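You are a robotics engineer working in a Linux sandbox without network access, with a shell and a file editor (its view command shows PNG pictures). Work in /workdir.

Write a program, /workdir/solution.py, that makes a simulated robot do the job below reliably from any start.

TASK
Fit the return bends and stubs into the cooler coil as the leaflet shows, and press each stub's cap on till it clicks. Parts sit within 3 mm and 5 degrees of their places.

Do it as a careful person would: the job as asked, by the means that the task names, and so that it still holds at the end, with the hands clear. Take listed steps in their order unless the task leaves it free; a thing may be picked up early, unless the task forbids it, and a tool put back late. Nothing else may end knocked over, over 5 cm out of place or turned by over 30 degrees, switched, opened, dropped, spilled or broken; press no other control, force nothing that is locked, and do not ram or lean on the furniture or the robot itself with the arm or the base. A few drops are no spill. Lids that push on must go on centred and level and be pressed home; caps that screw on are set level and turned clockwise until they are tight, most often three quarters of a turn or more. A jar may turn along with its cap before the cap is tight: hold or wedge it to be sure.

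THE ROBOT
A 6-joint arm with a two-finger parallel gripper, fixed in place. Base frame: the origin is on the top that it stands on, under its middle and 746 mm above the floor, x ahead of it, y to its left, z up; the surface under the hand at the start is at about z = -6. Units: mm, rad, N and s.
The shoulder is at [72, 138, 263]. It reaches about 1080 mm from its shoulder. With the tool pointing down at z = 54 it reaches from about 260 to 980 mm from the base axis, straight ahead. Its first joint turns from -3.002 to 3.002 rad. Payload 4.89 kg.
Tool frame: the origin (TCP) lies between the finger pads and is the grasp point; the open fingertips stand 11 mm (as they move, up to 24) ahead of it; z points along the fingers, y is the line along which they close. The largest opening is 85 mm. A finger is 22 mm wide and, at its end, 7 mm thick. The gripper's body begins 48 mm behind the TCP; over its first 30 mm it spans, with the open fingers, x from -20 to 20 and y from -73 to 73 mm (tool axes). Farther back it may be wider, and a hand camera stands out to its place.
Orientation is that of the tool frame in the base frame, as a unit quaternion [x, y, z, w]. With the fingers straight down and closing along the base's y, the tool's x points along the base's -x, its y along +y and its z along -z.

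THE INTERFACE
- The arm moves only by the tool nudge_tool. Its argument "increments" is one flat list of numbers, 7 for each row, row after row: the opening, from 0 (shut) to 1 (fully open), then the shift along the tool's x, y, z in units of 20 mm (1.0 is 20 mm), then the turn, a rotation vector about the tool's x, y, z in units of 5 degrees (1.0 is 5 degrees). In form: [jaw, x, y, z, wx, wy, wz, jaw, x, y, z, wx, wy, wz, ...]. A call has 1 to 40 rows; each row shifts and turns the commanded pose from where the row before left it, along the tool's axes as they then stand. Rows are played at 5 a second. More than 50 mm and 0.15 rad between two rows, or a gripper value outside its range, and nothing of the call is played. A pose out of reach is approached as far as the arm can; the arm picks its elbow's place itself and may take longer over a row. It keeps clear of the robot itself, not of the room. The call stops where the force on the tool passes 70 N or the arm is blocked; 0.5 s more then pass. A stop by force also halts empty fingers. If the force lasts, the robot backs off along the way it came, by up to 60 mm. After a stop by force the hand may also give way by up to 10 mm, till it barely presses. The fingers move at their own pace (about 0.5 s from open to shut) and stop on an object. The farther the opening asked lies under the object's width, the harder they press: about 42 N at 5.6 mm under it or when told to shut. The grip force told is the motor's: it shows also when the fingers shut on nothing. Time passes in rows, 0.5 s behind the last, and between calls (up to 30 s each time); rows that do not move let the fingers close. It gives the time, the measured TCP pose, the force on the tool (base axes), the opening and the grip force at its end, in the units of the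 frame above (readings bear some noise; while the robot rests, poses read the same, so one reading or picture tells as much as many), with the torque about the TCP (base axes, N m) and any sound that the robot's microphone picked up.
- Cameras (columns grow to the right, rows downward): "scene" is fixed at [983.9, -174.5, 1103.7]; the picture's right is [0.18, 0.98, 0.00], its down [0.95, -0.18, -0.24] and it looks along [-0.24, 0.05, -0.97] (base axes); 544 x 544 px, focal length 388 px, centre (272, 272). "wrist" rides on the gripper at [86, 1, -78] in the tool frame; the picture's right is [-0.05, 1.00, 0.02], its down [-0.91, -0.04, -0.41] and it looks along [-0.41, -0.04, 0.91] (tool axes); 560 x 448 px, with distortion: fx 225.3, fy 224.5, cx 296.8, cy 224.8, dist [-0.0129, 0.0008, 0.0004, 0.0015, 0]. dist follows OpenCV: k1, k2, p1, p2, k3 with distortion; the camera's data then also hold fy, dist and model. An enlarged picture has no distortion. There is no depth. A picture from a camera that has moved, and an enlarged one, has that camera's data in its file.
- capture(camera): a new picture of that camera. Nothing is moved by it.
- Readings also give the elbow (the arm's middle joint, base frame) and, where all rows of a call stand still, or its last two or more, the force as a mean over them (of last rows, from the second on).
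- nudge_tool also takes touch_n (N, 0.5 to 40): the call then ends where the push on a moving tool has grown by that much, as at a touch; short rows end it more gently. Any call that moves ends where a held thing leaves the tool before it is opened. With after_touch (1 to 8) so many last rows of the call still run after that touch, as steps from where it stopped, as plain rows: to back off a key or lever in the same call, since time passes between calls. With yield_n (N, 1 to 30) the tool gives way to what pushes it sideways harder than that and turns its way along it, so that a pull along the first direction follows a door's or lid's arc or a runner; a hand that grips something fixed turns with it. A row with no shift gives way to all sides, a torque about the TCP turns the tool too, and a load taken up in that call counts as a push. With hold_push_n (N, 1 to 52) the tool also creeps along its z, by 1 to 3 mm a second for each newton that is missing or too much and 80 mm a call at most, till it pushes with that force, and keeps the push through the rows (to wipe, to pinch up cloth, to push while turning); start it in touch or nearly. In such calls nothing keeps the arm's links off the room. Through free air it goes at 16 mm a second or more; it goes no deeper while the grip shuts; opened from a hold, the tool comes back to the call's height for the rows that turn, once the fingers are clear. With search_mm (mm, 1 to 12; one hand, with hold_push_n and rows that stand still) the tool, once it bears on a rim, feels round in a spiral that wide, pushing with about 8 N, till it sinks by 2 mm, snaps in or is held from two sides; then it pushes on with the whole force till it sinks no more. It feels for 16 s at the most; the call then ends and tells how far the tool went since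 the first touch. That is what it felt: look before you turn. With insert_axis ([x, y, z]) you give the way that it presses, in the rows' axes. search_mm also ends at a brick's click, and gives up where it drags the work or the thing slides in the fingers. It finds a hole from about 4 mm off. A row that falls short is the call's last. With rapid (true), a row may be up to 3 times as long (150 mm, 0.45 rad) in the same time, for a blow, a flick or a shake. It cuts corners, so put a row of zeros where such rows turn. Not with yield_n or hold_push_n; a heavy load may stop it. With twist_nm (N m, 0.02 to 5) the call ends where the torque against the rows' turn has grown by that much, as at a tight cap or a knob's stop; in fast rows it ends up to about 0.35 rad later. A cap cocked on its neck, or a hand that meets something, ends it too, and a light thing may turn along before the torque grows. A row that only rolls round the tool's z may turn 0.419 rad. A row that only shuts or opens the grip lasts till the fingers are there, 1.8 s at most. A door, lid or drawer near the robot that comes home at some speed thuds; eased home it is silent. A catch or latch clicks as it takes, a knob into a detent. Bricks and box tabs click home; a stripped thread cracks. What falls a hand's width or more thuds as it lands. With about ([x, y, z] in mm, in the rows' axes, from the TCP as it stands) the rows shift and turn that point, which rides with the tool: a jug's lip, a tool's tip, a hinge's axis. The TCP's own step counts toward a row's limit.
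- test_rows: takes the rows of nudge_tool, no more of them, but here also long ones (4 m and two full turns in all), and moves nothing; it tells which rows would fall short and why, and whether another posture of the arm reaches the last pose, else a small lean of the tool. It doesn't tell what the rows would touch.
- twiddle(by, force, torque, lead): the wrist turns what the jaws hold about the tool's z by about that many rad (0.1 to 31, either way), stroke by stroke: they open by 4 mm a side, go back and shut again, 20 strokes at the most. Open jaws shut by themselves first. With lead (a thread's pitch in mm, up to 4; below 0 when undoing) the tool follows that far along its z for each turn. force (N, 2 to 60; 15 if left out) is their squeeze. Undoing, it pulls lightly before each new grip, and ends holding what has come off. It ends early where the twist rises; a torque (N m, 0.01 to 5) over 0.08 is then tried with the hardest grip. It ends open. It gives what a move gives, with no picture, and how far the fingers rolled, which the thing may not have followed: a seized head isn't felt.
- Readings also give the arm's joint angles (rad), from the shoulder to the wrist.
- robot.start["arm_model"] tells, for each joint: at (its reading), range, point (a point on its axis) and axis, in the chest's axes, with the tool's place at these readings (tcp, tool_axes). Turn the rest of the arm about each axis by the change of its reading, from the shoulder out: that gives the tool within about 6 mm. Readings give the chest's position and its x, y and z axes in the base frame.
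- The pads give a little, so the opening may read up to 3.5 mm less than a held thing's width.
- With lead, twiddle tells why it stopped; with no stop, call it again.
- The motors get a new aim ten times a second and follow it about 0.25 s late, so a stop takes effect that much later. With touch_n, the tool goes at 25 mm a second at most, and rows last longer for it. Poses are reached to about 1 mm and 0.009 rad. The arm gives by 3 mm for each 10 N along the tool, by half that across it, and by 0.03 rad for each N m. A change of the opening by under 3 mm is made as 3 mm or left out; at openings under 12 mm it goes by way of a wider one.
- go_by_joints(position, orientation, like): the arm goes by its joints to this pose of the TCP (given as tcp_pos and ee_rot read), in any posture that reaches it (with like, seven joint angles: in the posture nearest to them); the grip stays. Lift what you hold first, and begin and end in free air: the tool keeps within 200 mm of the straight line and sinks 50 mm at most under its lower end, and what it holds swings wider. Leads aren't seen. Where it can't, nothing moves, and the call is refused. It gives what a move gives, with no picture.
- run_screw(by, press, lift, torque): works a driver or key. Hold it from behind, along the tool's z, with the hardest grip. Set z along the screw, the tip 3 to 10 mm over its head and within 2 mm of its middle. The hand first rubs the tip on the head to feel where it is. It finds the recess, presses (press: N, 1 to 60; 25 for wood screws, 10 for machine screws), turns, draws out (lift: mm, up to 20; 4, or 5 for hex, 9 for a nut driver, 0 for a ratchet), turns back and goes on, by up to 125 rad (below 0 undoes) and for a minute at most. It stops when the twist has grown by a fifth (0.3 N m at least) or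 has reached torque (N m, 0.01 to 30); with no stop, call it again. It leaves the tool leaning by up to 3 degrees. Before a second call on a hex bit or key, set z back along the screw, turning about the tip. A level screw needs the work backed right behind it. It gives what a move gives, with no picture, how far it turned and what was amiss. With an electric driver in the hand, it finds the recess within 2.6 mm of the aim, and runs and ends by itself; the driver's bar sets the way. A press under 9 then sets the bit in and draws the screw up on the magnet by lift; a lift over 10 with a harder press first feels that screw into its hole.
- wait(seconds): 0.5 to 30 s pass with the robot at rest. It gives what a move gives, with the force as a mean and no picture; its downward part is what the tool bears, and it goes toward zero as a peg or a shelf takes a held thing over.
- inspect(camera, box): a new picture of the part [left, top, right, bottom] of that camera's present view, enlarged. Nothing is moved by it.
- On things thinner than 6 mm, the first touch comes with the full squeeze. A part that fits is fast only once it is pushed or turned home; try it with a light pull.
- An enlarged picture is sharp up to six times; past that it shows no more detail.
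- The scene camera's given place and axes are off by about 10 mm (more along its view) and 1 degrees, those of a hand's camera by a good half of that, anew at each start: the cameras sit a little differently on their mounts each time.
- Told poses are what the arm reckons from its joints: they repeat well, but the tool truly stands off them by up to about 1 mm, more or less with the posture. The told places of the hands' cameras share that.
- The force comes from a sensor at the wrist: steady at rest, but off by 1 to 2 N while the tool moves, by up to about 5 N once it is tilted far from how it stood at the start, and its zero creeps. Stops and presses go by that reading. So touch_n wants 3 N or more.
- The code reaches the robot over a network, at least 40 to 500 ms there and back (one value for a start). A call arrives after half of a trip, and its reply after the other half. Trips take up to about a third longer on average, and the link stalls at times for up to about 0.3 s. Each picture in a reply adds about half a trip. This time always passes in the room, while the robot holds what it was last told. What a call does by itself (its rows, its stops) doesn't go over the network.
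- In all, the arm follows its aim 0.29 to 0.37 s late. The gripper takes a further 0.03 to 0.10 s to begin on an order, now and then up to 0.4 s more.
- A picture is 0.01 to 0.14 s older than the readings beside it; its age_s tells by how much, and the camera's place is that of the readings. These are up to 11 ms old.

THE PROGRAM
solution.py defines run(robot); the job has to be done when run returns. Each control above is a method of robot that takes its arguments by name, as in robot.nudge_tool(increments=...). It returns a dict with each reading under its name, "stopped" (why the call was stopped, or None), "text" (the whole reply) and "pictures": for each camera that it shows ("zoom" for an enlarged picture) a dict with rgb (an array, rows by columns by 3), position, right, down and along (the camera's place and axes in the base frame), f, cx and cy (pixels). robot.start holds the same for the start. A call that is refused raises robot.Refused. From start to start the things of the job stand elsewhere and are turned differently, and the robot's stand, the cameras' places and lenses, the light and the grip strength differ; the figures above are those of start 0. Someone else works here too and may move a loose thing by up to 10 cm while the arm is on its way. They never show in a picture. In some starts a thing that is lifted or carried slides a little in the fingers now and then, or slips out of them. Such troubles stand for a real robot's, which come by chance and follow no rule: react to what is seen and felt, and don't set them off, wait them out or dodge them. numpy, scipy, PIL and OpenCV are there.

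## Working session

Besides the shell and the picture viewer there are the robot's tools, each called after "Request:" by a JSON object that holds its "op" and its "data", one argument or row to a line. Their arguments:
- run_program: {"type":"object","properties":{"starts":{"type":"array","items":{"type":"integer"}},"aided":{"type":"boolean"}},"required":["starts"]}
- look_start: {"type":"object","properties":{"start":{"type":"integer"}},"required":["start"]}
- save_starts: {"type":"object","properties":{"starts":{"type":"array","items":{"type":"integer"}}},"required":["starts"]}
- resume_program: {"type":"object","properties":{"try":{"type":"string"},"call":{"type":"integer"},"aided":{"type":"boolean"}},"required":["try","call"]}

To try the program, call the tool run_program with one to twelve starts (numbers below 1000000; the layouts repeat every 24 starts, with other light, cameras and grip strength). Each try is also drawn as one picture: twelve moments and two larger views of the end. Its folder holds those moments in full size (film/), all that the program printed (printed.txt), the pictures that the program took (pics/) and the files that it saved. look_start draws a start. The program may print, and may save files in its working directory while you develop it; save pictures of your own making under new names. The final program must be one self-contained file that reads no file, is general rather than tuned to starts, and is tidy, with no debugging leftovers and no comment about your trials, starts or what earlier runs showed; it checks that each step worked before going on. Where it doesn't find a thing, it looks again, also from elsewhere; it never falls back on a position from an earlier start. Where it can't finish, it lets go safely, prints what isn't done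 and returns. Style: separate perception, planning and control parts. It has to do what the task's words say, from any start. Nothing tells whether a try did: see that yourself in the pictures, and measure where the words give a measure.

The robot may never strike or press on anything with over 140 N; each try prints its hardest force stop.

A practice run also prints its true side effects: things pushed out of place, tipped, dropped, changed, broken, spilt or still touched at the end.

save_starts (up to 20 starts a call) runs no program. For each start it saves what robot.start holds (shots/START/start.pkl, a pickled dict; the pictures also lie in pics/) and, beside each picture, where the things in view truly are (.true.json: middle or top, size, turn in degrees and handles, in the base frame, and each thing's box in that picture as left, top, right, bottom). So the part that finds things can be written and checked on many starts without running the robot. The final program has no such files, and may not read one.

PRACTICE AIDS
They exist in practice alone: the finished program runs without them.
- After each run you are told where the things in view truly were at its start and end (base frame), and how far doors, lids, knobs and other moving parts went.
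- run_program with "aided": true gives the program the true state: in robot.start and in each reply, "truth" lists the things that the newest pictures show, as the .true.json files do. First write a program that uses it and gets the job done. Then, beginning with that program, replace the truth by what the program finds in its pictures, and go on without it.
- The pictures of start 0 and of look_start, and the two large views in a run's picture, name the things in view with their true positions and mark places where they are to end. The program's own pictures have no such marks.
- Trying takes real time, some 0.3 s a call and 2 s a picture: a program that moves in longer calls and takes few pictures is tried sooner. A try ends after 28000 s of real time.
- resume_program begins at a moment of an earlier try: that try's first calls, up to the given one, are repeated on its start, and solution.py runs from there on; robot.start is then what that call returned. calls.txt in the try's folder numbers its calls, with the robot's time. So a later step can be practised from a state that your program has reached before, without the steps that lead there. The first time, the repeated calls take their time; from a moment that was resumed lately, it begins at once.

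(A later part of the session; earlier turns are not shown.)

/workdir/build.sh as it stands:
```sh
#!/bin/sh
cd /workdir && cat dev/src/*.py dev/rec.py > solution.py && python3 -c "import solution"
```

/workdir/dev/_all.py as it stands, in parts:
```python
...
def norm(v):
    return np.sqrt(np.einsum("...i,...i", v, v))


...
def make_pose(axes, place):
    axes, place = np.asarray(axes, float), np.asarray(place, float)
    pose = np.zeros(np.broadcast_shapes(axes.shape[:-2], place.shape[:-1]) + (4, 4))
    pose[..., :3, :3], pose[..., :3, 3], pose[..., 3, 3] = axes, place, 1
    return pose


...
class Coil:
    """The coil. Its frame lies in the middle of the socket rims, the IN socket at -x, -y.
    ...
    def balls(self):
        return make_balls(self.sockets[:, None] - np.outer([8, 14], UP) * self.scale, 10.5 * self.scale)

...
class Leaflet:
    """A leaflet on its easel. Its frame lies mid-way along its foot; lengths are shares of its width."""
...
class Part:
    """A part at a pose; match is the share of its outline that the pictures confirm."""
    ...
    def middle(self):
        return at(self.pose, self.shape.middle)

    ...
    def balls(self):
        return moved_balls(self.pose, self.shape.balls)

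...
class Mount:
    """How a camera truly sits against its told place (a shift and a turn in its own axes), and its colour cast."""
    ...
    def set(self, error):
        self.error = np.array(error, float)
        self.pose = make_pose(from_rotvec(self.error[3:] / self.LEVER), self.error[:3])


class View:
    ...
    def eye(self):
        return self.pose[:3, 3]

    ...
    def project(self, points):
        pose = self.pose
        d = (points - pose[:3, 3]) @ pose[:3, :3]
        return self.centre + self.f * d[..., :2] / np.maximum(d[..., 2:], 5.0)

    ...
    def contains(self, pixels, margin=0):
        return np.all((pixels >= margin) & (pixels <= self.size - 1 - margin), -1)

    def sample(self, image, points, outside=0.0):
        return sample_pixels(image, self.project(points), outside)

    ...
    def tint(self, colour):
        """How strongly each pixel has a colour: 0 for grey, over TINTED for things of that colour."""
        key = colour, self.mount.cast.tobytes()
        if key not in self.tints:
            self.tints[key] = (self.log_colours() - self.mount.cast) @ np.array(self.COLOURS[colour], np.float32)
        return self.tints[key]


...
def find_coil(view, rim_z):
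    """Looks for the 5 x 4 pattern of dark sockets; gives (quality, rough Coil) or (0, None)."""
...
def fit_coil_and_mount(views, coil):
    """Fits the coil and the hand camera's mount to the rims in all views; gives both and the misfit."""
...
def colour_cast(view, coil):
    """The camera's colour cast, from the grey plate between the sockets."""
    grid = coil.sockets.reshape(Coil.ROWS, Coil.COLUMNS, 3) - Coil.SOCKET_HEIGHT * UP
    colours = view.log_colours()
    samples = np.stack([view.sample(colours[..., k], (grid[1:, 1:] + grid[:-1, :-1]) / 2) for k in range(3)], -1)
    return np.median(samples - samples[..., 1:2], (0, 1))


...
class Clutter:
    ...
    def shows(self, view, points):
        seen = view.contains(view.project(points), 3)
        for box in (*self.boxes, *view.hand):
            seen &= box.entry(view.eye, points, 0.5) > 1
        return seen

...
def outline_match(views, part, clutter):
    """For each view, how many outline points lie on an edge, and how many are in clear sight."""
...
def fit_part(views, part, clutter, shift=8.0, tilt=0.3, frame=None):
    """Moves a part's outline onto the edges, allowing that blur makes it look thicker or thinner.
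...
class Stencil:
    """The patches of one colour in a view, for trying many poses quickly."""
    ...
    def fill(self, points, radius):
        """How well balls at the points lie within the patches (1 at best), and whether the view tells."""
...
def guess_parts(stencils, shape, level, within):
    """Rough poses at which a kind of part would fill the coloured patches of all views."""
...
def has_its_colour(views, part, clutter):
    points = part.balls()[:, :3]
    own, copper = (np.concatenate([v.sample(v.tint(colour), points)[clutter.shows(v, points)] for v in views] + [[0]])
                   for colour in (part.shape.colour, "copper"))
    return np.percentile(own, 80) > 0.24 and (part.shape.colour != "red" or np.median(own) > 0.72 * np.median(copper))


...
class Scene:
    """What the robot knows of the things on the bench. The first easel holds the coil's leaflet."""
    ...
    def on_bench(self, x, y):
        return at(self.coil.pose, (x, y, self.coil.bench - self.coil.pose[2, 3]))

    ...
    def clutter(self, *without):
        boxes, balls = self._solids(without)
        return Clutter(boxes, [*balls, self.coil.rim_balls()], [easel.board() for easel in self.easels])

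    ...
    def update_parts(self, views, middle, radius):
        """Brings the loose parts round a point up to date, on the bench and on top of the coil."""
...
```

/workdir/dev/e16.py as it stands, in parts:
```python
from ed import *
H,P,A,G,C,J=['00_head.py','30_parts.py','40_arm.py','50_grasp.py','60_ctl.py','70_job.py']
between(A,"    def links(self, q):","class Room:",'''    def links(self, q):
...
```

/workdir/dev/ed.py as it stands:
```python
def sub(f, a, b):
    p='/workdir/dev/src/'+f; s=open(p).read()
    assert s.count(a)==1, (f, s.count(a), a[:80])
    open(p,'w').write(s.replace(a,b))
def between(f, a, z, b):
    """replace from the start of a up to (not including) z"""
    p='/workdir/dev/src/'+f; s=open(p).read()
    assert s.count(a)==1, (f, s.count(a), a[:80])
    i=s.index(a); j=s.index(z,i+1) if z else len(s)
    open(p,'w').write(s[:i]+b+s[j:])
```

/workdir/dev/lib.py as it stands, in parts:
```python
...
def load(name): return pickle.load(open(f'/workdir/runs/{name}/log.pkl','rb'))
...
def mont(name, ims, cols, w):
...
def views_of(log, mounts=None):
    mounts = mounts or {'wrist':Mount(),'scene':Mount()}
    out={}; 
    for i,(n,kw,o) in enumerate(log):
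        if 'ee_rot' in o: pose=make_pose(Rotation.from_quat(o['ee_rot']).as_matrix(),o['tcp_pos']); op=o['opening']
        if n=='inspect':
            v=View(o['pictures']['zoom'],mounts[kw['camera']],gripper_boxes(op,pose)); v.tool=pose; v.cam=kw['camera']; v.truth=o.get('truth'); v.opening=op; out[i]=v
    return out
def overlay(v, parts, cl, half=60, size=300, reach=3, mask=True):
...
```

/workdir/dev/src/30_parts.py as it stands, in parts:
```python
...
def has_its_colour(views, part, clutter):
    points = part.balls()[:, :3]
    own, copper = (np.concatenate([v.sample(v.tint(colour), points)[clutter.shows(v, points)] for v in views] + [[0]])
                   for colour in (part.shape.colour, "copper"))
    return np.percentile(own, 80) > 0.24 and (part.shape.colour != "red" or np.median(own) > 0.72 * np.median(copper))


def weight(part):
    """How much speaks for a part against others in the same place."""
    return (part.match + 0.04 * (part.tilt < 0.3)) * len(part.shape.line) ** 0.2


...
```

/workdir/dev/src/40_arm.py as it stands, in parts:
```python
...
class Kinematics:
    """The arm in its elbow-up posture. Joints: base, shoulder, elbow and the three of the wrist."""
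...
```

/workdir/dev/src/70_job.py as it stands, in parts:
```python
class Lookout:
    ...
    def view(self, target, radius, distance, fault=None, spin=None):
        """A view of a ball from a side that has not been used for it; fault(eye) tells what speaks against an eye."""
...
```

```bash
cd /workdir; sed -n '/^class Mount/,/^def find_coil/p' dev/src/20_view.py | head -130; grep -h "calibrated\|survey" runs/021_start19/dbg.txt runs/021_start22/dbg.txt runs/020_start17/dbg.txt | cut -c1-200; sed -n '/^class Done/,$p' dev/lib.py
```

```text
class Mount:
    """How a camera truly sits against its told place (a shift and a turn in its own axes), and its colour cast."""

    LEVER = 200.0

    def __init__(self, error=(0, 0, 0, 0, 0, 0)):
        self.set(error)
        self.cast = np.zeros(3, np.float32)

    def set(self, error):
        self.error = np.array(error, float)
        self.pose = make_pose(from_rotvec(self.error[3:] / self.LEVER), self.error[:3])


class View:
    """An undistorted picture with its camera; hand holds the gripper's boxes at that moment."""

    COLOURS = {"copper": (0.8, -0.6, -0.2), "red": (1.0, -1.5, 0.5), "blue": (-0.7, -0.3, 1.0)}
    TINTED = 0.26

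    def __init__(self, picture, mount, hand=()):
        self.rgb = np.asarray(picture["rgb"], np.float32)
        axes = np.column_stack([picture["right"], picture["down"], picture["along"]])
        self.told = make_pose(Rotation.from_matrix(axes).as_matrix(), picture["position"])
        self.mount, self.hand = mount, hand
        self.f = float(picture["f"])
        self.centre = np.array([picture["cx"], picture["cy"]]) - 0.5
        self.size = np.array(self.rgb.shape[1::-1])
        self.tints = {}

    @property
    def pose(self):
        return self.told @ self.mount.pose

    @property
    def eye(self):
        return self.pose[:3, 3]

    def with_mount(self, mount):
        other = copy.copy(self)
        other.mount = mount
        return other

    def project(self, points):
        pose = self.pose
        d = (points - pose[:3, 3]) @ pose[:3, :3]
        return self.centre + self.f * d[..., :2] / np.maximum(d[..., 2:], 5.0)

    def pixel_size(self, points):
        pose = self.pose
        return (points - pose[:3, 3]) @ pose[:3, 2] / self.f

    def rays(self, pixels):
        xy = (np.asarray(pixels, float) - self.centre) / self.f
        return unit(np.concatenate([xy, np.ones(xy.shape[:-1] + (1,))], -1) @ self.pose[:3, :3].T)

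    def on_level(self, pixels, z):
        rays = self.rays(pixels)
        return self.eye + rays * (z - self.eye[2]) / np.minimum(rays[..., 2:], -1e-3)

    def contains(self, pixels, margin=0):
        return np.all((pixels >= margin) & (pixels <= self.size - 1 - margin), -1)

    def sample(self, image, points, outside=0.0):
        return sample_pixels(image, self.project(points), outside)

    def log_channel(self, channel):
        return np.log(self.rgb[..., channel] + 15)

    def log_colours(self):
        return np.log(cv2.GaussianBlur(self.rgb, (0, 0), 0.8) + 10)

    def tint(self, colour):
        """How strongly each pixel has a colour: 0 for grey, over TINTED for things of that colour."""
        key = colour, self.mount.cast.tobytes()
        if key not in self.tints:
            self.tints[key] = (self.log_colours() - self.mount.cast) @ np.array(self.COLOURS[colour], np.float32)
        return self.tints[key]


def sample_pixels(image, pixels, outside=0.0):
    return ndimage.map_coordinates(image, [pixels[..., 1], pixels[..., 0]], output=np.float32, order=1, cval=outside)


# ---------------------------------------------------------------- the coil

def find_coil(view, rim_z):
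#62 calibrated [649.07, -42.09, 85.85, 2.39, 46.56] [-1.19, 1.75, 15.73, -0.45, -1.91, 2.18] 0.35
#116 survey [3, 6, 1, 1, 0, 1]short bend[ 920 -113   22] m0.69 t1 short stub[386 102  30] m0.68 t0
#534 survey [3, 5, 1, 1, 0, 1]long stub[454 217  44] m0.64 t1 short stub[386 102  30] m0.68 t0
#582 survey [3, 5, 1, 1, 0, 1]short stub[386 102  30] m0.67 t0 blue cap[411 -17   5] m0.67 t0
#630 survey [3, 5, 1, 1, 0, 1]
#678 survey [3, 5, 1, 1, 1, 1]
#726 survey [3, 5, 1, 1, 1, 1]
#774 survey [3, 5, 1, 1, 1, 1]short stub[386 102  29] m0.66 t1
#99 calibrated [704.16, -295.38, 95.2, 0.71, 51.67] [-2.41, 5.05, -3.98, -0.89, 0.03, 0.11] 0.36
#153 survey [3, 6, 1, 1, 0, 1]
#726 survey [3, 6, 1, 1, 1, 1]
#63 calibrated [645.76, -15.8, 81.04, 2.39, 46.8] [6.74, 3.2, 6.12, 0.1, -1.75, 1.17] 0.21
#117 survey [3, 6, 1, 1, 0, 1]long stub[396 222  38] m0.69 t0
#718 survey [3, 6, 1, 1, 1, 1]short stub[ 551 -293   -3] m0.91 t90
class Done(Exception): pass
class Replay:
    class Refused(Exception): pass
    def __init__(s, log, upto=10**9): s.log=log; s.start=log[0][2]; s.i=0; s.upto=upto
    def __getattr__(s, name):
        def call(**kw):
            s.i+=1
            if s.i>s.upto or s.i>=len(s.log) or s.log[s.i][0]!=name: raise Done(s.i)
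            return s.log[s.i][2]
        return call
def replay(log, upto=10**9, hook=None, quiet=True):
    r=Replay(log,upto); _all.DBG=(lambda *a:None) if quiet else (lambda *a:print('#',r.i,*a)); _all.DBG_parts=lambda s:''
    f=Fitter(r)
    if hook: hook(f,r)
    try: f.run()
    except Done as d: print('replayed to',d)
    return f
```

```bash
cd /workdir/dev; cat >> lib.py <<'EOF'
import re,ast
def setup(run):
    """views and a scene (coil and easels) from a run's log"""
    log=load(run); txt=open(f'/workdir/runs/{run}/dbg.txt').read()
    m=re.findall(r'#(\d+) calibrated (\[.*?\]) (\[.*?\])',txt)[-1]; k=int(m[0]); coil=Coil(*ast.literal_eval(m[1]))
    mounts={'wrist':Mount(),'scene':Mount()}; V=views_of(log,mounts); cal=[V[i] for i in V if i<=k][-7:]
    coil,err,_=fit_coil_and_mount(cal,find_coil(cal[0],coil.values[2])[1]); mounts['wrist'].set(err); mounts['wrist'].cast=colour_cast(cal[0],coil)
    sc=Scene(Kinematics(log[0][2]),coil)
    for e in re.findall(r'easel (0\.\d+) (\[.*?\])',txt):
        if float(e[0])>0.42 and len(sc.easels)<2: x,y,a=ast.literal_eval(e[1]); sc.easels.append(Leaflet(x,y,coil.bench,a,425))
    return log,V,sc
EOF
cat > t25.py <<'EOF'
from lib import *
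ims=[]
for run,k in (('021_start19',116),('021_start22',153),('020_start17',117)):
    log=V=None; log,V,sc=setup(run); views=[V[i] for i in V if i<=k][-16:]
    t=[t for v in views for t in v.truth if 'red' in t['name']][0]; sh=sc.kit.red_cap; cl=sc.clutter()
    p=Part(sh,make_pose(np.eye(3),np.array(t['centre'])-sh.middle)); f=fit_part(views,p,cl,tilt=0.01); h,s=outline_match(views,f,cl)
    st=[Stencil(v,'red',cl,sc.coil.bench) for v in views]
    print(run,t['centre'],f.middle,round(f.match,2),h,s,has_its_colour(views,f,cl),[(g.middle.round(),round(g.match,2)) for g in guess_parts(st,sh,sc.coil.bench+2,lambda q:norm(q-p.middle)<30)])
    pts=f.balls()[:,:3]
    print([np.mean(x.fill(pts,sh.radius),-1).round(1).tolist() for x,n in zip(st,s) if x.view.contains(x.view.project(p.middle))])
    print([[v.sample(v.tint(c),pts).mean().round(2).item() for c in('red','copper')] for v in views if cl.shows(v,pts).any()].__repr__()[:0])
    ims+=([overlay(v,[f],cl,40,200,mask=False)[0] for v in views if v.contains(v.project(p.middle))]+[np.zeros((200,200,3))]*8)[:8]
mont('a',ims,8,190)
EOF
python t25.py
```

```text
021_start19 [310.0, -1.0, 4.0] [309.68   0.57   4.7 ] 0.82 [ 0  0  0  0 45  0  0  0 44  0 40 42 15 19  0  0] [ 0  0  0  0 46  0  0  0 44  0 40 42 28 44  0  0] False [(array([310.,   1.,   7.]), np.float64(0.9)), (array([307.,  -0.,   9.]), np.float64(0.91))]
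[[1.0, 1.0], [1.0, 1.0], [1.0, 1.0], [1.0, 1.0], [0.9, 1.0], [0.8, 1.0]]

021_start22 [503.0, -274.0, 4.0] [ 502.17 -274.51    3.66] 0.89 [ 0  0 35 44 40 40  2 38  0  0 43  0  0  0  0  0] [ 0  0 43 44 40 40 10 44  0  0 44  0  0  0  0  0] True [(array([ 501., -274.,    7.]), np.float64(0.91)), (array([ 501., -274.,   10.]), np.float64(0.88))]
[[1.0, 1.0], [1.0, 1.0], [1.0, 1.0], [1.0, 1.0], [0.0, 0.0], [1.0, 1.0], [1.0, 1.0]]

020_start17 [372.0, 44.0, -1.0] [371.81  45.05  -1.73] 0.91 [ 0  0  0  0 43  0  0  0 43  0 34 38 34 38 32 40] [ 0  0  0  0 44  0  0  0 44  0 34 42 40 44 34 44] True [(array([372.,  43.,   1.]), np.float64(0.96)), (array([371.,  46.,   4.]), np.float64(0.95))]
[[1.0, 1.0], [1.0, 1.0], [1.0, 1.0], [1.0, 1.0], [1.0, 1.0], [1.0, 1.0], [1.0, 1.0], [1.0, 1.0]]
```

View /workdir/v/a.png

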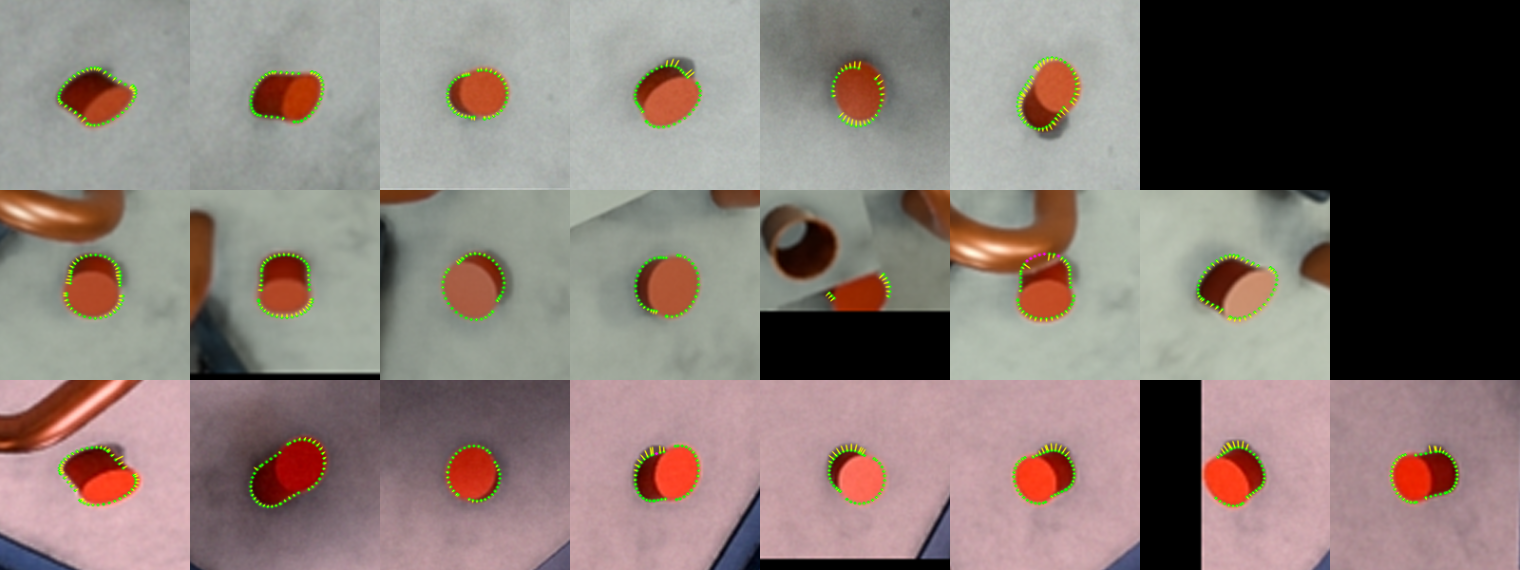

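```bash
cd /workdir/dev; cat > t26.py <<'EOF'
from lib import *
import _all as M
def ratio(views,part,cl):
    pts=part.balls()[:,:3]
    own,cop=(np.concatenate([v.sample(v.tint(c),pts)[cl.shows(v,pts)] for v in views]+[[0]]) for c in ('red','copper'))
    return round(float(np.median(own)/np.median(cop)),2)
for run in sys.argv[1:]:
    log=V=views=None; log,V,sc=setup(run); k=int(re.findall(r'#(\d+) survey',open(f'/workdir/runs/{run}/dbg.txt').read())[0]); views=[V[i] for i in V if i<=k][-16:]; log=V=None
    T={tuple(t['centre']):t['name'] for v in views for t in v.truth}; cl=sc.clutter()
    h0=M.has_its_colour
    def h(views,part,cl):
        pts=part.balls()[:,:3]
        return np.percentile(np.concatenate([v.sample(v.tint(part.shape.colour),pts)[cl.shows(v,pts)] for v in views]+[[0]]),80)>0.24
    M.has_its_colour=h; n=[0]; f0=M.fit_part; e0=M.explained; g=[]
    g0=M.guess_parts
    def gp(*a): o=g0(*a); g.append(len(o)); return o
    M.guess_parts=gp
    sc.update_parts(views,sc.on_bench(0,0),np.inf); M.guess_parts=g0
    true=lambda p:any(norm(np.subtract(c,p.middle))<12 and p.shape.name.split()[1] in nm for c,nm in T.items())
    print(run,g,len(sc.parts),'copper',np.ptp([ratio(views,p,cl) for p in sc.parts if p.shape.colour=='copper']).round(2),max(ratio(views,p,cl) for p in sc.parts if p.shape.colour=='copper'),'red',[(ratio(views,p,cl),round(float(p.match),2),true(p)) for p in sc.parts if p.shape.colour=='red'],'ghosts',[(p.shape.name,round(float(p.match),2)) for p in sc.parts if not true(p)],flush=True)
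EOF
(OMP_NUM_THREADS=1 python t26.py 021_start19 021_start22 020_start17 021_start13 021_start15 021_start18 021_start20 021_start23 020_start12 020_start16 018_start9 018_start10 018_start11 2>&1)
```

```text
021_start19 [14, 21, 19, 42, 42, 36, 0, 0, 0, 4, 0, 4] 13 copper 0.28 0.48 red [(0.7, 0.82, True)] ghosts []
021_start22 [17, 28, 25, 58, 54, 10, 0, 0, 0, 0, 0, 0] 13 copper 0.43 0.97 red [(0.83, 0.89, True)] ghosts []
020_start17 [14, 22, 18, 40, 42, 47, 0, 0, 0, 0, 0, 0] 13 copper 0.35 0.8 red [(0.76, 0.91, True)] ghosts []
021_start13 [26, 34, 21, 44, 45, 7, 0, 0, 0, 0, 1, 0] 13 copper 0.37 0.84 red [(1.22, 0.98, True)] ghosts []
021_start15 [13, 20, 7, 31, 41, 66, 0, 0, 0, 0, 0, 0] 13 copper 0.5 0.81 red [(1.43, 0.95, True)] ghosts []
021_start18 [13, 20, 20, 39, 7, 28, 0, 0, 0, 0, 2, 0] 13 copper 0.87 0.74 red [(1.16, 0.96, True)] ghosts []
021_start20 [19, 28, 14, 37, 37, 26, 0, 0, 0, 0, 3, 0] 13 copper 0.24 0.59 red [(1.11, 0.97, True)] ghosts []
021_start23 [15, 22, 16, 37, 2, 16, 0, 0, 0, 0, 1, 3] 13 copper 0.67 0.45 red [(1.01, 0.8, True)] ghosts []
020_start12 [18, 33, 22, 38, 39, 81, 0, 0, 0, 0, 0, 0] 13 copper 0.27 0.72 red [(1.28, 0.95, True)] ghosts []
020_start16 [26, 31, 28, 47, 2, 36, 0, 0, 0, 0, 0, 0] 13 copper 0.47 0.37 red [(1.04, 0.95, True)] ghosts []
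018_start9 [12, 21, 18, 38, 47, 6, 0, 0, 0, 0, 0, 3] 13 copper 0.36 0.69 red [(1.04, 0.96, True)] ghosts []
018_start10 [13, 19, 16, 38, 46, 49, 0, 0, 0, 1, 0, 0] 13 copper 0.44 0.96 red [(1.18, 0.96, True)] ghosts []
018_start11 [16, 20, 19, 40, 41, 6, 0, 0, 0, 0, 0, 0] 13 copper 0.62 0.79 red [(1.44, 0.94, True)] ghosts []
```

```bash
cd /workdir/dev; cat > e21.py <<'EOF'
from ed import *
between('30_parts.py','    own, copper = (np.concatenate','def weight(','''    tints = [view.sample(view.tint(part.shape.colour), points)[clutter.shows(view, points)] for view in views]
    return np.percentile(np.concatenate([[0], *tints]), 80) > 0.24


''')
sub('30_parts.py','[:160]','[:300]')
EOF
python e21.py; cd ..; ./build.sh; rm -rf runs/018* runs/019* dev/snap_02*; df -h /workdir | tail -1; cd dev; OMP_NUM_THREADS=1 python mock.py 9; cat ../pr.sh
```

```text
/dev/vda        252G  5.4G   76G   7% /
== 9 w414 694s cpu27 SHIFT0 [ 7.  20.8 -0.1]g | All parts are fitted.
#!/bin/bash
for d in $(ls -dv /workdir/runs/$1*); do echo "== $(basename $d)"; grep -v '^ *$' $d/dbg.txt | grep -Ev ' (0\.[0-9]|1\.[0-3])/[0-9]+ None| feel | way _| felt .*, -?[01]\.[0-9]*\]|heard: snap|easel 0\.[5-9]|easel (gripped|lifted|set)|calibrated.* 0\.[0-3][0-9]*$|(survey|rescan).*\[3, 6, 1, 1, 1, 1\]$|confirm 0\.[6-9]|^cpu|on its way \(stopped in row [0-9]*: the held' | sed 's/; the commanded pose is now the measured one//' | cut -c1-150 | head -${2:-30}; done
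```

Request:
{"op": "run_program", "data": {
  "starts": [99,103,104,110,114,116,117,118],
  "aided": true
}}

```text
start 99: the program ran to its end; ended at 1114 s after 767 calls; force stops 0; side effects: none; picture: runs/022_start99/film.png
truly, at the start (base frame, mm): long return bend middle [491.0, -100.0, 20.0], turned -67.0 degrees; short return bend middle [722.0, -674.0, 25.0], turned -155.0 degrees; short return bend middle [742.0, -793.0, 20.0], turned 176.0 degrees; short return bend middle [498.0, -791.0, 20.0], turned 4.0 degrees; long return bend middle [816.0, -67.0, 20.0], turned -113.0 degrees; short return bend middle [504.0, -728.0, 20.0], turned -132.0 degrees; short return bend middle [516.0, -396.0, 20.0], turned 107.0 degrees; short return bend middle [516.0, -583.0, 20.0], turned 86.0 degrees; long return bend middle [799.0, -400.0, 20.0], turned -104.0 degrees; short copper stub middle [805.0, 57.0, 22.0], turned -140.0 degrees; long copper stub middle [687.0, -29.0, 42.0], turned -137.0 degrees; red stub cap middle [527.0, -310.0, 1.0], turned -7.0 degrees; blue stub cap middle [458.0, -247.0, 1.0], turned 54.0 degrees; bend rack middle [670.0, -96.0, 2.0], turned 75.0 degrees
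truly, at the end (base frame, mm): long return bend middle [620.0, -463.0, 99.0], turned -137.0 degrees; short return bend middle [668.0, -489.0, 99.0], turned 178.0 degrees; short return bend middle [599.0, -414.0, 99.0], turned 87.0 degrees; short return bend middle [603.0, -318.0, 99.0], turned -93.0 degrees; long return bend middle [721.0, -371.0, 99.0], turned -138.0 degrees; short return bend middle [742.0, -420.0, 99.0], turned -92.0 degrees; short return bend middle [675.0, -297.0, 99.0], turned 178.0 degrees; short return bend middle [673.0, -346.0, 99.0], turned 178.0 degrees; long return bend middle [670.0, -417.0, 99.0], turned -48.0 degrees; short copper stub middle [739.0, -492.0, 102.0], turned 175.0 degrees; long copper stub middle [748.0, -300.0, 116.0], turned -152.0 degrees; red stub cap middle [739.0, -492.0, 127.0], turned -86.0 degrees; blue stub cap middle [748.0, -300.0, 155.0], turned 70.0 degrees

start 103: the program ran to its end; ended at 989 s after 697 calls; force stops 0; side effects: none; picture: runs/022_start103/film.png
truly, at the start (base frame, mm): long return bend middle [484.0, 39.0, 17.0], turned 43.0 degrees; short return bend middle [222.0, -322.0, 17.0], turned -63.0 degrees; short return bend middle [198.0, -177.0, 17.0], turned 147.0 degrees; short return bend middle [668.0, -179.0, 17.0], turned 17.0 degrees; long return bend middle [988.0, 194.0, 17.0], turned -76.0 degrees; short return bend middle [344.0, -75.0, 17.0], turned 60.0 degrees; short return bend middle [401.0, 22.0, 17.0], turned 124.0 degrees; short return bend middle [320.0, -35.0, 17.0], turned 50.0 degrees; long return bend middle [571.0, 141.0, 17.0], turned 166.0 degrees; short copper stub middle [870.0, 326.0, 20.0], turned -44.0 degrees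; long copper stub middle [864.0, 113.0, 39.0], turned -161.0 degrees; red stub cap middle [636.0, 182.0, -1.0], turned 132.0 degrees; blue stub cap middle [502.0, 101.0, -1.0], turned -64.0 degrees; coil leaflet middle [343.0, 213.0, 129.0], turned 49.0 degrees
truly, at the end (base frame, mm): long return bend middle [507.0, -75.0, 95.0], turned -5.0 degrees; short return bend middle [664.0, -7.0, 95.0], turned -51.0 degrees; short return bend middle [617.0, -136.0, 95.0], turned -141.0 degrees; short return bend middle [518.0, -127.0, 95.0], turned -50.0 degrees; long return bend middle [573.0, -82.0, 95.0], turned -96.0 degrees; short return bend middle [601.0, 32.0, 95.0], turned 39.0 degrees; short return bend middle [628.0, -37.0, 95.0], turned 129.0 degrees; short return bend middle [528.0, -27.0, 95.0], turned 40.0 degrees; long return bend middle [639.0, -88.0, 95.0], turned 174.0 degrees; long copper stub middle [709.0, -62.0, 112.0], turned -180.0 degrees; red stub cap middle [563.0, -181.0, 122.0], turned 28.0 degrees; blue stub cap middle [709.0, -62.0, 150.0], turned -80.0 degrees

start 104: the program ran to its end; ended at 1071 s after 738 calls; force stops 0; side effects: none; picture: runs/022_start104/film.png
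truly, at the start (base frame, mm): long return bend middle [570.0, -511.0, 25.0], turned 56.0 degrees; short return bend middle [-123.0, -625.0, 25.0], turned -100.0 degrees; short return bend middle [156.0, -475.0, 25.0], turned -68.0 degrees; short return bend middle [307.0, -780.0, 25.0], turned 27.0 degrees; long return bend middle [575.0, -730.0, 30.0], turned -54.0 degrees; short return bend middle [43.0, -489.0, 25.0], turned 22.0 degrees; short return bend middle [57.0, -790.0, 25.0], turned -165.0 degrees; short return bend middle [-14.0, -464.0, 25.0], turned 86.0 degrees; long return bend middle [485.0, -736.0, 25.0], turned -114.0 degrees; short copper stub middle [802.0, -668.0, 28.0], turned 92.0 degrees; long copper stub middle [697.0, -695.0, 47.0], turned 135.0 degrees; red stub cap middle [400.0, -529.0, 7.0], turned -33.0 degrees; blue stub cap middle [329.0, -526.0, 7.0], turned 171.0 degrees; die set leaflet middle [353.0, 100.0, 131.0], turned 146.0 degrees
truly, at the end (base frame, mm): long return bend middle [275.0, -604.0, 103.0], turned 135.0 degrees; short return bend middle [438.0, -650.0, 103.0], turned -90.0 degrees; short return bend middle [415.0, -580.0, 103.0], turned 0.0 degrees; short return bend middle [252.0, -651.0, 103.0], turned 91.0 degrees; long return bend middle [369.0, -697.0, 103.0], turned -44.0 degrees; short return bend middle [321.0, -581.0, 103.0], turned 180.0 degrees; short return bend middle [392.0, -650.0, 103.0], turned -90.0 degrees; short return bend middle [322.0, -721.0, 103.0], turned -179.0 degrees; long return bend middle [322.0, -650.0, 103.0], turned 46.0 degrees; short copper stub middle [252.0, -721.0, 105.0], turned 48.0 degrees; long copper stub middle [439.0, -720.0, 119.0], turned 102.0 degrees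; red stub cap middle [252.0, -721.0, 130.0], turned -33.0 degrees; blue stub cap middle [439.0, -720.0, 158.0], turned -174.0 degrees

start 110: the program ran to its end; ended at 1021 s after 717 calls; force stops 0; side effects: none; picture: runs/022_start110/film.png
truly, at the start (base frame, mm): long return bend middle [1050.0, 18.0, 21.0], turned -131.0 degrees; short return bend middle [633.0, -500.0, 23.0], turned -159.0 degrees; short return bend middle [499.0, -319.0, 21.0], turned -131.0 degrees; short return bend middle [422.0, -642.0, 21.0], turned -99.0 degrees; long return bend middle [615.0, -191.0, 21.0], turned 170.0 degrees; short return bend middle [593.0, -421.0, 21.0], turned -26.0 degrees; short return bend middle [515.0, -688.0, 21.0], turned 44.0 degrees; short return bend middle [336.0, -484.0, 21.0], turned -99.0 degrees; long return bend middle [825.0, -78.0, 21.0], turned -163.0 degrees; short copper stub middle [880.0, -147.0, 28.0], turned 27.0 degrees; long copper stub middle [1007.0, -112.0, 42.0], turned 68.0 degrees; blue stub cap middle [797.0, -14.0, 2.0], turned -91.0 degrees; die set leaflet middle [257.0, 255.0, 133.0], turned -143.0 degrees
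truly, at the end (base frame, mm): long return bend middle [635.0, -336.0, 98.0], turned 177.0 degrees; short return bend middle [754.0, -292.0, 98.0], turned 131.0 degrees; short return bend middle [789.0, -260.0, 98.0], turned -48.0 degrees; short return bend middle [655.0, -287.0, 98.0], turned 42.0 degrees; long return bend middle [768.0, -342.0, 98.0], turned 177.0 degrees; short return bend middle [649.0, -386.0, 98.0], turned -48.0 degrees; short return bend middle [724.0, -224.0, 98.0], turned -138.0 degrees; short return bend middle [749.0, -391.0, 98.0], turned 41.0 degrees; long return bend middle [702.0, -339.0, 98.0], turned 88.0 degrees; short copper stub middle [697.0, -439.0, 101.0], turned -1.0 degrees; long copper stub middle [836.0, -313.0, 115.0], turned 53.0 degrees; red stub cap middle [697.0, -439.0, 125.0], turned -149.0 degrees; blue stub cap middle [836.0, -313.0, 153.0], turned -76.0 degrees

start 114: the program ran to its end; ended at 1001 s after 649 calls; force stops 0; side effects: none; picture: runs/022_start114/film.png
truly, at the start (base frame, mm): long return bend middle [462.0, -147.0, 21.0], turned 92.0 degrees; short return bend middle [701.0, -729.0, 26.0], turned 135.0 degrees; short return bend middle [405.0, -620.0, 21.0], turned 173.0 degrees; short return bend middle [546.0, -671.0, 24.0], turned 27.0 degrees; long return bend middle [807.0, 53.0, 21.0], turned -79.0 degrees; short return bend middle [504.0, -457.0, 21.0], turned -145.0 degrees; short return bend middle [552.0, -759.0, 24.0], turned -125.0 degrees; short return bend middle [433.0, -429.0, 21.0], turned 85.0 degrees; long return bend middle [577.0, 77.0, 21.0], turned 169.0 degrees; short copper stub middle [638.0, -19.0, 29.0], turned -145.0 degrees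; long copper stub middle [672.0, -1.0, 44.0], turned 178.0 degrees; red stub cap middle [487.0, -251.0, 1.0], turned -95.0 degrees; blue stub cap middle [513.0, 54.0, 1.0], turned 134.0 degrees; bend rack middle [684.0, -70.0, 2.0], turned 100.0 degrees
truly, at the end (base frame, mm): long return bend middle [596.0, -427.0, 107.0], turned 44.0 degrees; short return bend middle [651.0, -299.0, 107.0], turned 179.0 degrees; short return bend middle [574.0, -271.0, 107.0], turned 89.0 degrees; short return bend middle [648.0, -453.0, 107.0], turned 179.0 degrees; long return bend middle [649.0, -376.0, 107.0], turned -47.0 degrees; short return bend middle [652.0, -247.0, 107.0], turned 179.0 degrees; short return bend middle [572.0, -375.0, 107.0], turned -91.0 degrees; short return bend middle [727.0, -378.0, 107.0], turned 89.0 degrees; long return bend middle [702.0, -326.0, 107.0], turned -136.0 degrees; short copper stub middle [725.0, -455.0, 109.0], turned 154.0 degrees; long copper stub middle [729.0, -249.0, 125.0], turned 163.0 degrees; red stub cap middle [725.0, -455.0, 136.0], turned -124.0 degrees; blue stub cap middle [729.0, -249.0, 167.0], turned 118.0 degrees

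start 116: the program ran to its end; ended at 2641 s after 1553 calls; force stops 0; side effects: none; picture: runs/022_start116/film.png
truly, at the start (base frame, mm): long return bend middle [915.0, -103.0, 28.0], turned -164.0 degrees; short return bend middle [354.0, -390.0, 23.0], turned -64.0 degrees; short return bend middle [568.0, -204.0, 23.0], turned 45.0 degrees; short return bend middle [655.0, -390.0, 23.0], turned -61.0 degrees; long return bend middle [720.0, 10.0, 23.0], turned 75.0 degrees; short return bend middle [415.0, -609.0, 23.0], turned -54.0 degrees; short return bend middle [345.0, -499.0, 23.0], turned 116.0 degrees; short return bend middle [427.0, -185.0, 23.0], turned -177.0 degrees; long return bend middle [870.0, 138.0, 23.0], turned 159.0 degrees; short copper stub middle [858.0, -162.0, 30.0], turned -151.0 degrees; long copper stub middle [973.0, -44.0, 45.0], turned 164.0 degrees; red stub cap middle [970.0, 130.0, 5.0], turned 25.0 degrees; blue stub cap middle [823.0, 34.0, 5.0], turned -38.0 degrees; bend rack middle [517.0, -477.0, 5.0], turned 55.0 degrees
truly, at the end (base frame, mm): long return bend middle [621.0, -246.0, 102.0], turned 180.0 degrees; short return bend middle [705.0, -130.0, 102.0], turned 44.0 degrees; short return bend middle [738.0, -197.0, 102.0], turned 134.0 degrees; short return bend middle [637.0, -296.0, 102.0], turned -46.0 degrees; long return bend middle [754.0, -248.0, 102.0], turned 0.0 degrees; short return bend middle [638.0, -197.0, 102.0], turned 44.0 degrees; short return bend middle [772.0, -164.0, 102.0], turned 134.0 degrees; short return bend middle [737.0, -298.0, 102.0], turned -135.0 degrees; long return bend middle [687.0, -247.0, 102.0], turned 89.0 degrees; short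 copper stub middle [686.0, -348.0, 104.0], turned -61.0 degrees; long copper stub middle [821.0, -215.0, 118.0], turned 150.0 degrees; red stub cap middle [686.0, -348.0, 129.0], turned -20.0 degrees; blue stub cap middle [821.0, -215.0, 157.0], turned 7.0 degrees

start 117: the program ran to its end; ended at 1811 s after 1100 calls; force stops 0; side effects: none; picture: runs/022_start117/film.png
truly, at the start (base frame, mm): long return bend middle [926.0, 249.0, 23.0], turned 37.0 degrees; short return bend middle [581.0, -83.0, 23.0], turned 14.0 degrees; short return bend middle [503.0, -194.0, 23.0], turned 131.0 degrees; short return bend middle [424.0, -350.0, 23.0], turned -69.0 degrees; long return bend middle [689.0, -43.0, 23.0], turned -111.0 degrees; short return bend middle [521.0, -279.0, 23.0], turned -138.0 degrees; short return bend middle [670.0, -392.0, 28.0], turned 47.0 degrees; short return bend middle [576.0, -515.0, 26.0], turned 2.0 degrees; long return bend middle [1080.0, 103.0, 23.0], turned -108.0 degrees; short copper stub middle [902.0, -157.0, 26.0], turned -106.0 degrees; long copper stub middle [963.0, 46.0, 45.0], turned 72.0 degrees; red stub cap middle [775.0, 93.0, 5.0], turned -158.0 degrees; blue stub cap middle [701.0, 32.0, 5.0], turned 174.0 degrees; coil leaflet middle [448.0, 41.0, 138.0], turned 51.0 degrees
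truly, at the end (base frame, mm): long return bend middle [791.0, -183.0, 102.0], turned 3.0 degrees; short return bend middle [772.0, -133.0, 102.0], turned -42.0 degrees; short return bend middle [803.0, -98.0, 102.0], turned 138.0 degrees; short return bend middle [777.0, -234.0, 102.0], turned 49.0 degrees; long return bend middle [657.0, -190.0, 102.0], turned -177.0 degrees; short return bend middle [671.0, -139.0, 102.0], turned -132.0 degrees; short return bend middle [677.0, -239.0, 102.0], turned 138.0 degrees; short return bend middle [734.0, -68.0, 102.0], turned 48.0 degrees; long return bend middle [724.0, -186.0, 102.0], turned -87.0 degrees; short copper stub middle [730.0, -287.0, 105.0], turned -121.0 degrees; long copper stub middle [857.0, -146.0, 119.0], turned 59.0 degrees; red stub cap middle [730.0, -287.0, 129.0], turned 172.0 degrees; blue stub cap middle [859.0, -145.0, 164.0], turned 175.0 degrees

start 118: the program ran to its end; ended at 1227 s after 834 calls; force stops 0; side effects: none; picture: runs/022_start118/film.png
truly, at the start (base frame, mm): long return bend middle [762.0, 132.0, 24.0], turned 44.0 degrees; short return bend middle [511.0, -331.0, 24.0], turned -34.0 degrees; short return bend middle [324.0, -377.0, 24.0], turned 62.0 degrees; short return bend middle [598.0, -447.0, 27.0], turned 69.0 degrees; long return bend middle [771.0, -5.0, 24.0], turned -108.0 degrees; short return bend middle [480.0, -531.0, 29.0], turned -27.0 degrees; short return bend middle [659.0, -136.0, 24.0], turned 60.0 degrees; short return bend middle [402.0, -589.0, 24.0], turned -96.0 degrees; long return bend middle [1100.0, -32.0, 24.0], turned 31.0 degrees; short copper stub middle [877.0, -43.0, 27.0], turned -89.0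 degrees; long copper stub middle [990.0, -120.0, 47.0], turned -27.0 degrees; red stub cap middle [503.0, -274.0, 4.0], turned 69.0 degrees; blue stub cap middle [690.0, -47.0, 4.0], turned -167.0 degrees; coil leaflet middle [502.0, -2.0, 123.0], turned 41.0 degrees; die set leaflet middle [247.0, 328.0, 123.0], turned -127.0 degrees
truly, at the end (base frame, mm): long return bend middle [758.0, -318.0, 110.0], turned -5.0 degrees; short return bend middle [743.0, -262.0, 110.0], turned -49.0 degrees; short return bend middle [735.0, -371.0, 110.0], turned -139.0 degrees; short return bend middle [626.0, -363.0, 110.0], turned 131.0 degrees; long return bend middle [685.0, -312.0, 110.0], turned 86.0 degrees; short return bend middle [712.0, -186.0, 110.0], turned 41.0 degrees; short return bend middle [782.0, -228.0, 110.0], turned -49.0 degrees; short return bend middle [634.0, -254.0, 110.0], turned 41.0 degrees; long return bend middle [612.0, -307.0, 110.0], turned 176.0 degrees; long copper stub middle [833.0, -286.0, 128.0], turned -42.0 degrees; red stub cap middle [677.0, -422.0, 140.0], turned 67.0 degrees; blue stub cap middle [833.0, -286.0, 171.0], turned 177.0 degrees
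```

```bash
cd /workdir; ./pr.sh 022 70; grep -c "heard: snap'\]  " runs/022*/dbg.txt
```

```text
== 022_start99
#41 easel 0.42 [-242.26, -450.37, 4.63]
#116 boxed in red cap
#124 plan red cap [527, -310, 0] None 0.6/7
#139 set down [494.53, 78.24, 1.47]
#149 plan long bend [799, -399, 19] 1.7/7 1.8/7
#344 plan short bend [742, -792, 19] None None
#362 shift easel 0 [417.28, -297.05, -7.23, 1.53, 435.54] (array([ 377.8 , -533.89,   -7.23,    1.94,  435.54]), True)
#389 plan short bend [742, -792, 19] 2.0/38 1.6/37
#404 set down [487.33, -497.29, 19.66]
#473  felt [4.89, -3.18, 11.3]
#615 examined long stub [688.41, -29.35, 40.86] 0.73 tilt 1.62 moved 2.21
All parts are fitted.
== 022_start103
#59 shift easel 0 [418.81, 144.6, -10.63, 0.86, 439.69] (array([421.87, 192.24, -10.63,   0.44, 439.69]), True)
#555  felt [6.37, 0.39, 8.87]
#563  felt [5.99, -1.32, -2.83]
All parts are fitted.
== 022_start104
#41 easel 0.42 [411.08, 178.31, 2.54]
#44 easel 0.45 [411.28, 178.1, 2.53]
#62 shift easel 1 [411.28, 178.1, -0.4, 2.53, 408.35] (array([ 5.4218e+02,  8.6090e+01, -4.0000e-01,  2.5300e+00,  4.0835e+02]), False)
#150 survey [3, 6, 1, 1, 1, 1]long stub[ 697 -694   46] m0.69 t0
#158 plan long bend [484, -735, 25] 2.1/23 1.8/15
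#173 set down [259.0, -449.86, 25.26]
#354 plan short bend [-123, -624, 24] 1.5/38 1.5/38
   #363 [] stopped in row 34: the held thing left the tool [419.7, -580.4, 158.4]
#374 rescan [419, -580, 158] [3, 6, 1, 1, 1, 1]long stub[ 697 -694   46] m0.69 t0
#488 plan short bend [-14, -463, 24] 2.0/30 1.0/30
#502 set down [169.1, -442.26, 27.59]
#703 examined blue cap [438.91, -720.13, 158.2] 0.75 tilt 0.08 moved 0.75
All parts are fitted.
== 022_start110
#59 shift easel 1 [196.16, 336.44, -4.52, 3.77, 439.65] (array([330.28, 415.21,  -4.52,  -3.07, 439.65]), True)
#153 survey [3, 6, 1, 1, 1, 1]long stub[1006 -114   41] m0.70 t1
#504 examined long stub [1006.97, -113.52, 41.9] 0.79 tilt 0.32 moved 2.47
#543 examined short stub [879.68, -149.28, 27.72] 0.77 tilt 2.39 moved 0.87
All parts are fitted.
== 022_start114
#41 easel 0.41 [-283.37, -379.59, 4.73]
#44 easel 0.42 [-283.7, -379.81, 4.73]
#119 survey [3, 6, 1, 1, 1, 1]long stub[672   0  43] m0.67 t2
#461 examined short stub [638.23, -19.61, 27.98] 0.79 tilt 0.86 moved 1.36
#506 examined long stub [672.08, -1.2, 43.5] 0.74 tilt 0.81 moved 2.06
All parts are fitted.
== 022_start116
#41 easel 0.26 [158.31, 579.05, 3.82]
#44 easel 0.24 [-146.82, 326.79, 3.84]
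#47 easel 0.23 [-148.53, 328.26, 3.85]
#248 plan short bend [654, -390, 20] 1.5/15 1.4/15
#286 plan short bend [567, -203, 22] None None
#304 shift easel 0 [471.42, -73.28, -3.18, 0.82, 393.32] (array([ 4.6719e+02,  4.1340e+01, -3.1800e+00,  1.2000e-01,  3.9332e+02]), True)
#331 plan short bend [566, -203, 22] 4.9/37 2.9/37
Looking again: the short bend slipped out of the fingers.
#354 rescan [517, -93, 77] [3, 5, 1, 1, 1, 1]red cap[967 129   1] m0.52 t0
#368 confirm 0.1 101 [0.32, -0.71, 0.1]
Looking again: the short bend is not where it was.
#379 rescan [414, -607, 21] [3, 6, 1, 1, 1, 1]short bend[ 419 -627    4] m0.81 t92 short bend[ 448 -587    4] m0.78 t88 red cap[967 129   1] m0.52 t0
#391 examined short bend [420.31, -628.25, 3.34] 0.95 tilt 92.34 moved 2.07
#391 plan short bend [420, -628, 3] None None
#411 set down [344.43, -678.94, 4.2]
#425 examined short bend [343.79, -679.68, 3.48] 0.96 tilt 92.06 moved 1.78
#425 plan short bend [343, -679, 3] 7.4/30 3.4/30
#442 set down [344.82, -679.16, 2.59]
#456 examined short bend [343.97, -678.22, 3.34] 0.97 tilt 90.39 moved 1.64
#456 plan short bend [343, -678, 3] None None
#469 set down [337.02, -672.74, 3.53]
#483 examined short bend [337.15, -672.36, 3.77] 0.95 tilt 91.31 moved 1.03
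#483 plan short bend [337, -672, 3] 7.2/30 3.3/30
#498 set down [337.54, -672.34, 3.85]
#512 examined short bend [337.02, -672.08, 3.2] 0.97 tilt 90.76 moved 1.2
#512 plan short bend [337, -672, 3] 7.4/30 3.4/30
#524 set down [337.66, -672.65, 3.48]
#538 examined short bend [337.57, -672.78, 3.36] 0.96 tilt 90.79 moved 0.42
#538 plan short bend [337, -672, 3] 7.4/30 3.3/30
#555 set down [338.18, -672.91, 3.44]
#569 examined short bend [338.23, -672.19, 3.89] 0.97 tilt 90.47 moved 1.36
#569 plan short bend [338, -672, 3] 7.1/30 3.3/30
#581 set down [337.82, -672.84, 4.2]
#595 examined short bend [337.7, -672.65, 3.35] 0.98 tilt 91.11 moved 1.3
#595 plan short bend [337, -672, 3] 7.3/30 3.3/30
#611 set down [337.52, -672.91, 3.88]
#625 examined short bend [337.09, -672.64, 2.92] 0.97 tilt 91.07 moved 1.41
#625 plan short bend [337, -672, 2] 7.4/30 3.3/30
#643 set down [344.74, -679.21, 2.81]
#657 examined short bend [344.46, -677.7, 3.56] 0.97 tilt 90.77 moved 1.95
#657 plan short bend [344, -677, 3] 7.3/30 3.3/30
#671 set down [338.0, -672.6, 4.0]
#685 examined short bend [338.4, -672.69, 3.4] 0.95 tilt 91.32 moved 1.07
#685 plan short bend [338, -672, 3] 7.5/30 3.3/30
#701 set down [337.79, -671.77, 3.6]
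#715 examined short bend [337.48, -671.74, 3.54] 0.96 tilt 91.19 moved 0.69
#715 plan short bend [337, -671, 3] 7.3/30 3.3/30
#732 set down [337.75, -673.13, 3.83]
#746 examined short bend [336.92, -672.42, 3.66] 0.96 tilt 89.97 moved 1.15
#746 plan short bend [336, -672, 3] 7.4/30 3.3/30
#762 set down [344.52, -679.9, 3.28]
#776 examined short bend [344.23, -678.9, 3.55] 0.97 tilt 90.85 moved 1.65
#776 plan short bend [344, -678, 3] 7.3/30 3.3/30
#792 set down [337.54, -672.33, 3.77]
#806 examined short bend [337.11, -672.38, 3.71] 0.97 tilt 90.92 moved 0.6
#806 plan short bend [337, -672, 3] 7.1/30 3.3/30
#818 set down [337.67, -671.99, 4.07]
#832 examined short bend [337.36, -672.02, 3.89] 0.95 tilt 90.8 moved 0.49
#832 plan short bend [337, -672, 3] 7.2/30 3.3/30
#846 set down [337.84, -672.6, 4.27]
#860 examined short bend [337.37, -672.26, 3.47] 0.98 tilt 90.25 moved 1.05
#860 plan short bend [337, -672, 3] 7.3/30 3.4/30
#881 set down [338.01, -672.66, 3.24]
#895 examined short bend [337.83, -672.56, 3.49] 0.97 tilt 90.76 moved 0.69
#895 plan short bend [337, -672, 3] 7.3/30 3.3/30
#912 set down [338.24, -672.94, 3.62]
#926 examined short bend [337.15, -672.89, 3.48] 0.98 tilt 90.76 moved 1.33
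#926 plan short bend [337, -672, 3] 7.4/30 3.3/30
#942 set down [338.14, -673.1, 3.72]
#956 examined short bend [338.36, -672.88, 3.49] 0.98 tilt 91.05 moved 0.63
== 022_start117
#124 plan long bend [689, -42, 23] 1.8/7 1.4/15
#140 set down [781.61, 224.29, 23.16]
#167 plan long bend [1080, 103, 23] None None
#185 shift easel 0 [531.56, -25.51, -3.43, 0.9, 449.16] (array([ 4.7673e+02,  1.2231e+02, -3.4300e+00,  6.0000e-02,  4.4916e+02]), True)
#212 plan long bend [1080, 103, 22] 1.9/30 1.2/30
   #225 [] stopped in row 7: the held thing left the tool [365.2, -262.5, 75.5]
#236 rescan [365, -262, 75] [3, 6, 1, 1, 1, 1]long bend[ 379 -253    4] m0.93 t92 red cap[775  93   4] m0.48 t0
#321 examined long bend [380.15, -254.79, 4.72] 0.98 tilt 91.47 moved 1.16
#321 plan long bend [380, -254, 4] None 3.4/38
#338 set down [297.45, -356.81, 22.15]
   #506 [] stopped in row 33: the held thing left the tool [562.9, -94.2, 72.0]
#517 rescan [562, -94, 72] [3, 6, 1, 1, 1, 1]red cap[775  93   4] m0.48 t0
#596  felt [0.72, -0.81, 2.45]
#660 confirm: unseen
#687 examined long stub [963.13, 45.6, 43.84] 0.83 tilt 0.28 moved 3.37
   #731 [] stopped in row 6: the held thing left the tool [702.4, 31.7, 46.8]
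Looking again: the blue cap slipped out of the fingers.
#742 rescan [702, 31, 46] [3, 6, 1, 1, 1, 1]blue cap[683  56   7] m0.73 t90
#801 examined blue cap [684.52, 55.26, 7.53] 0.96 tilt 90.73 moved 10.76
#812 confirm 0.06 14 [0.0, 0.46, 0.0]
Looking again: the blue cap is not where it was.
#818 set down [588.24, -25.42, 7.46]
#829 rescan [852, -162, 196] [3, 6, 1, 1, 1, 1]blue cap[588 -25   7] m1.00 t90
#841 examined blue cap [588.19, -25.4, 7.24] 0.94 tilt 90.37 moved 0.26
#850 confirm 0.5 21 [0.0, -0.47, -0.0]
#853 confirm 0.16 13 [-0.0, 0.08, -0.0]
Looking again: the blue cap is not where it was.
#854 set down [858.54, -145.88, 168.45]
#865 rescan [855, -163, 197] [3, 6, 1, 1, 1, 0]
#913 survey [3, 6, 1, 1, 1, 0]
#961 survey [3, 6, 1, 1, 1, 0]
#1009 survey [4, 6, 1, 1, 1, 0]long bend[898 466  22] m0.51 t53
#1057 survey [3, 6, 1, 1, 1, 0]
#1066 recheck long stub 0.49
#1078 examined long stub [857.02, -145.57, 118.8] 0.61 tilt 0.07 moved 0.57
Not fitted: blue cap
== 022_start118
#59 shift easel 1 [171.7, 382.96, -3.87, 4.06, 404.78] (array([232.59, 395.39,  -3.87,  -2.08, 404.78]), True)
#78 easel 0.46 [234.4, 395.06, -2.1]
#153 survey [3, 6, 1, 1, 1, 1]long stub[ 989 -122   45] m0.66 t1
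#161 plan long bend [1099, -33, 23] None None
   #171 [] OUT OF REACH [247.9, -13.7, 300.3]
   #172 [] OUT OF REACH [247.9, -13.5, 300.3]
#181 shift easel 1 [234.4, 395.06, -3.87, -2.1, 404.78] (array([237.51, 439.68,  -3.87,  -2.1 , 404.78]), True)
#200 easel 0.48 [245.18, 439.46, -2.11]
#218 shift easel 0 [563.21, -74.27, -3.95, 0.71, 399.99] (array([603.41, 255.68,  -3.95,   0.99, 399.99]), True)
#254 rescan [989, -122, 45] [3, 6, 1, 1, 1, 1]long stub[ 989 -122   45] m0.66 t1
#480  felt [-0.02, 0.75, -2.1]
All parts are fitted.
runs/022_start103/dbg.txt:2
runs/022_start104/dbg.txt:2
runs/022_start110/dbg.txt:2
runs/022_start114/dbg.txt:2
runs/022_start116/dbg.txt:2
runs/022_start117/dbg.txt:1
runs/022_start118/dbg.txt:2
runs/022_start99/dbg.txt:2
```

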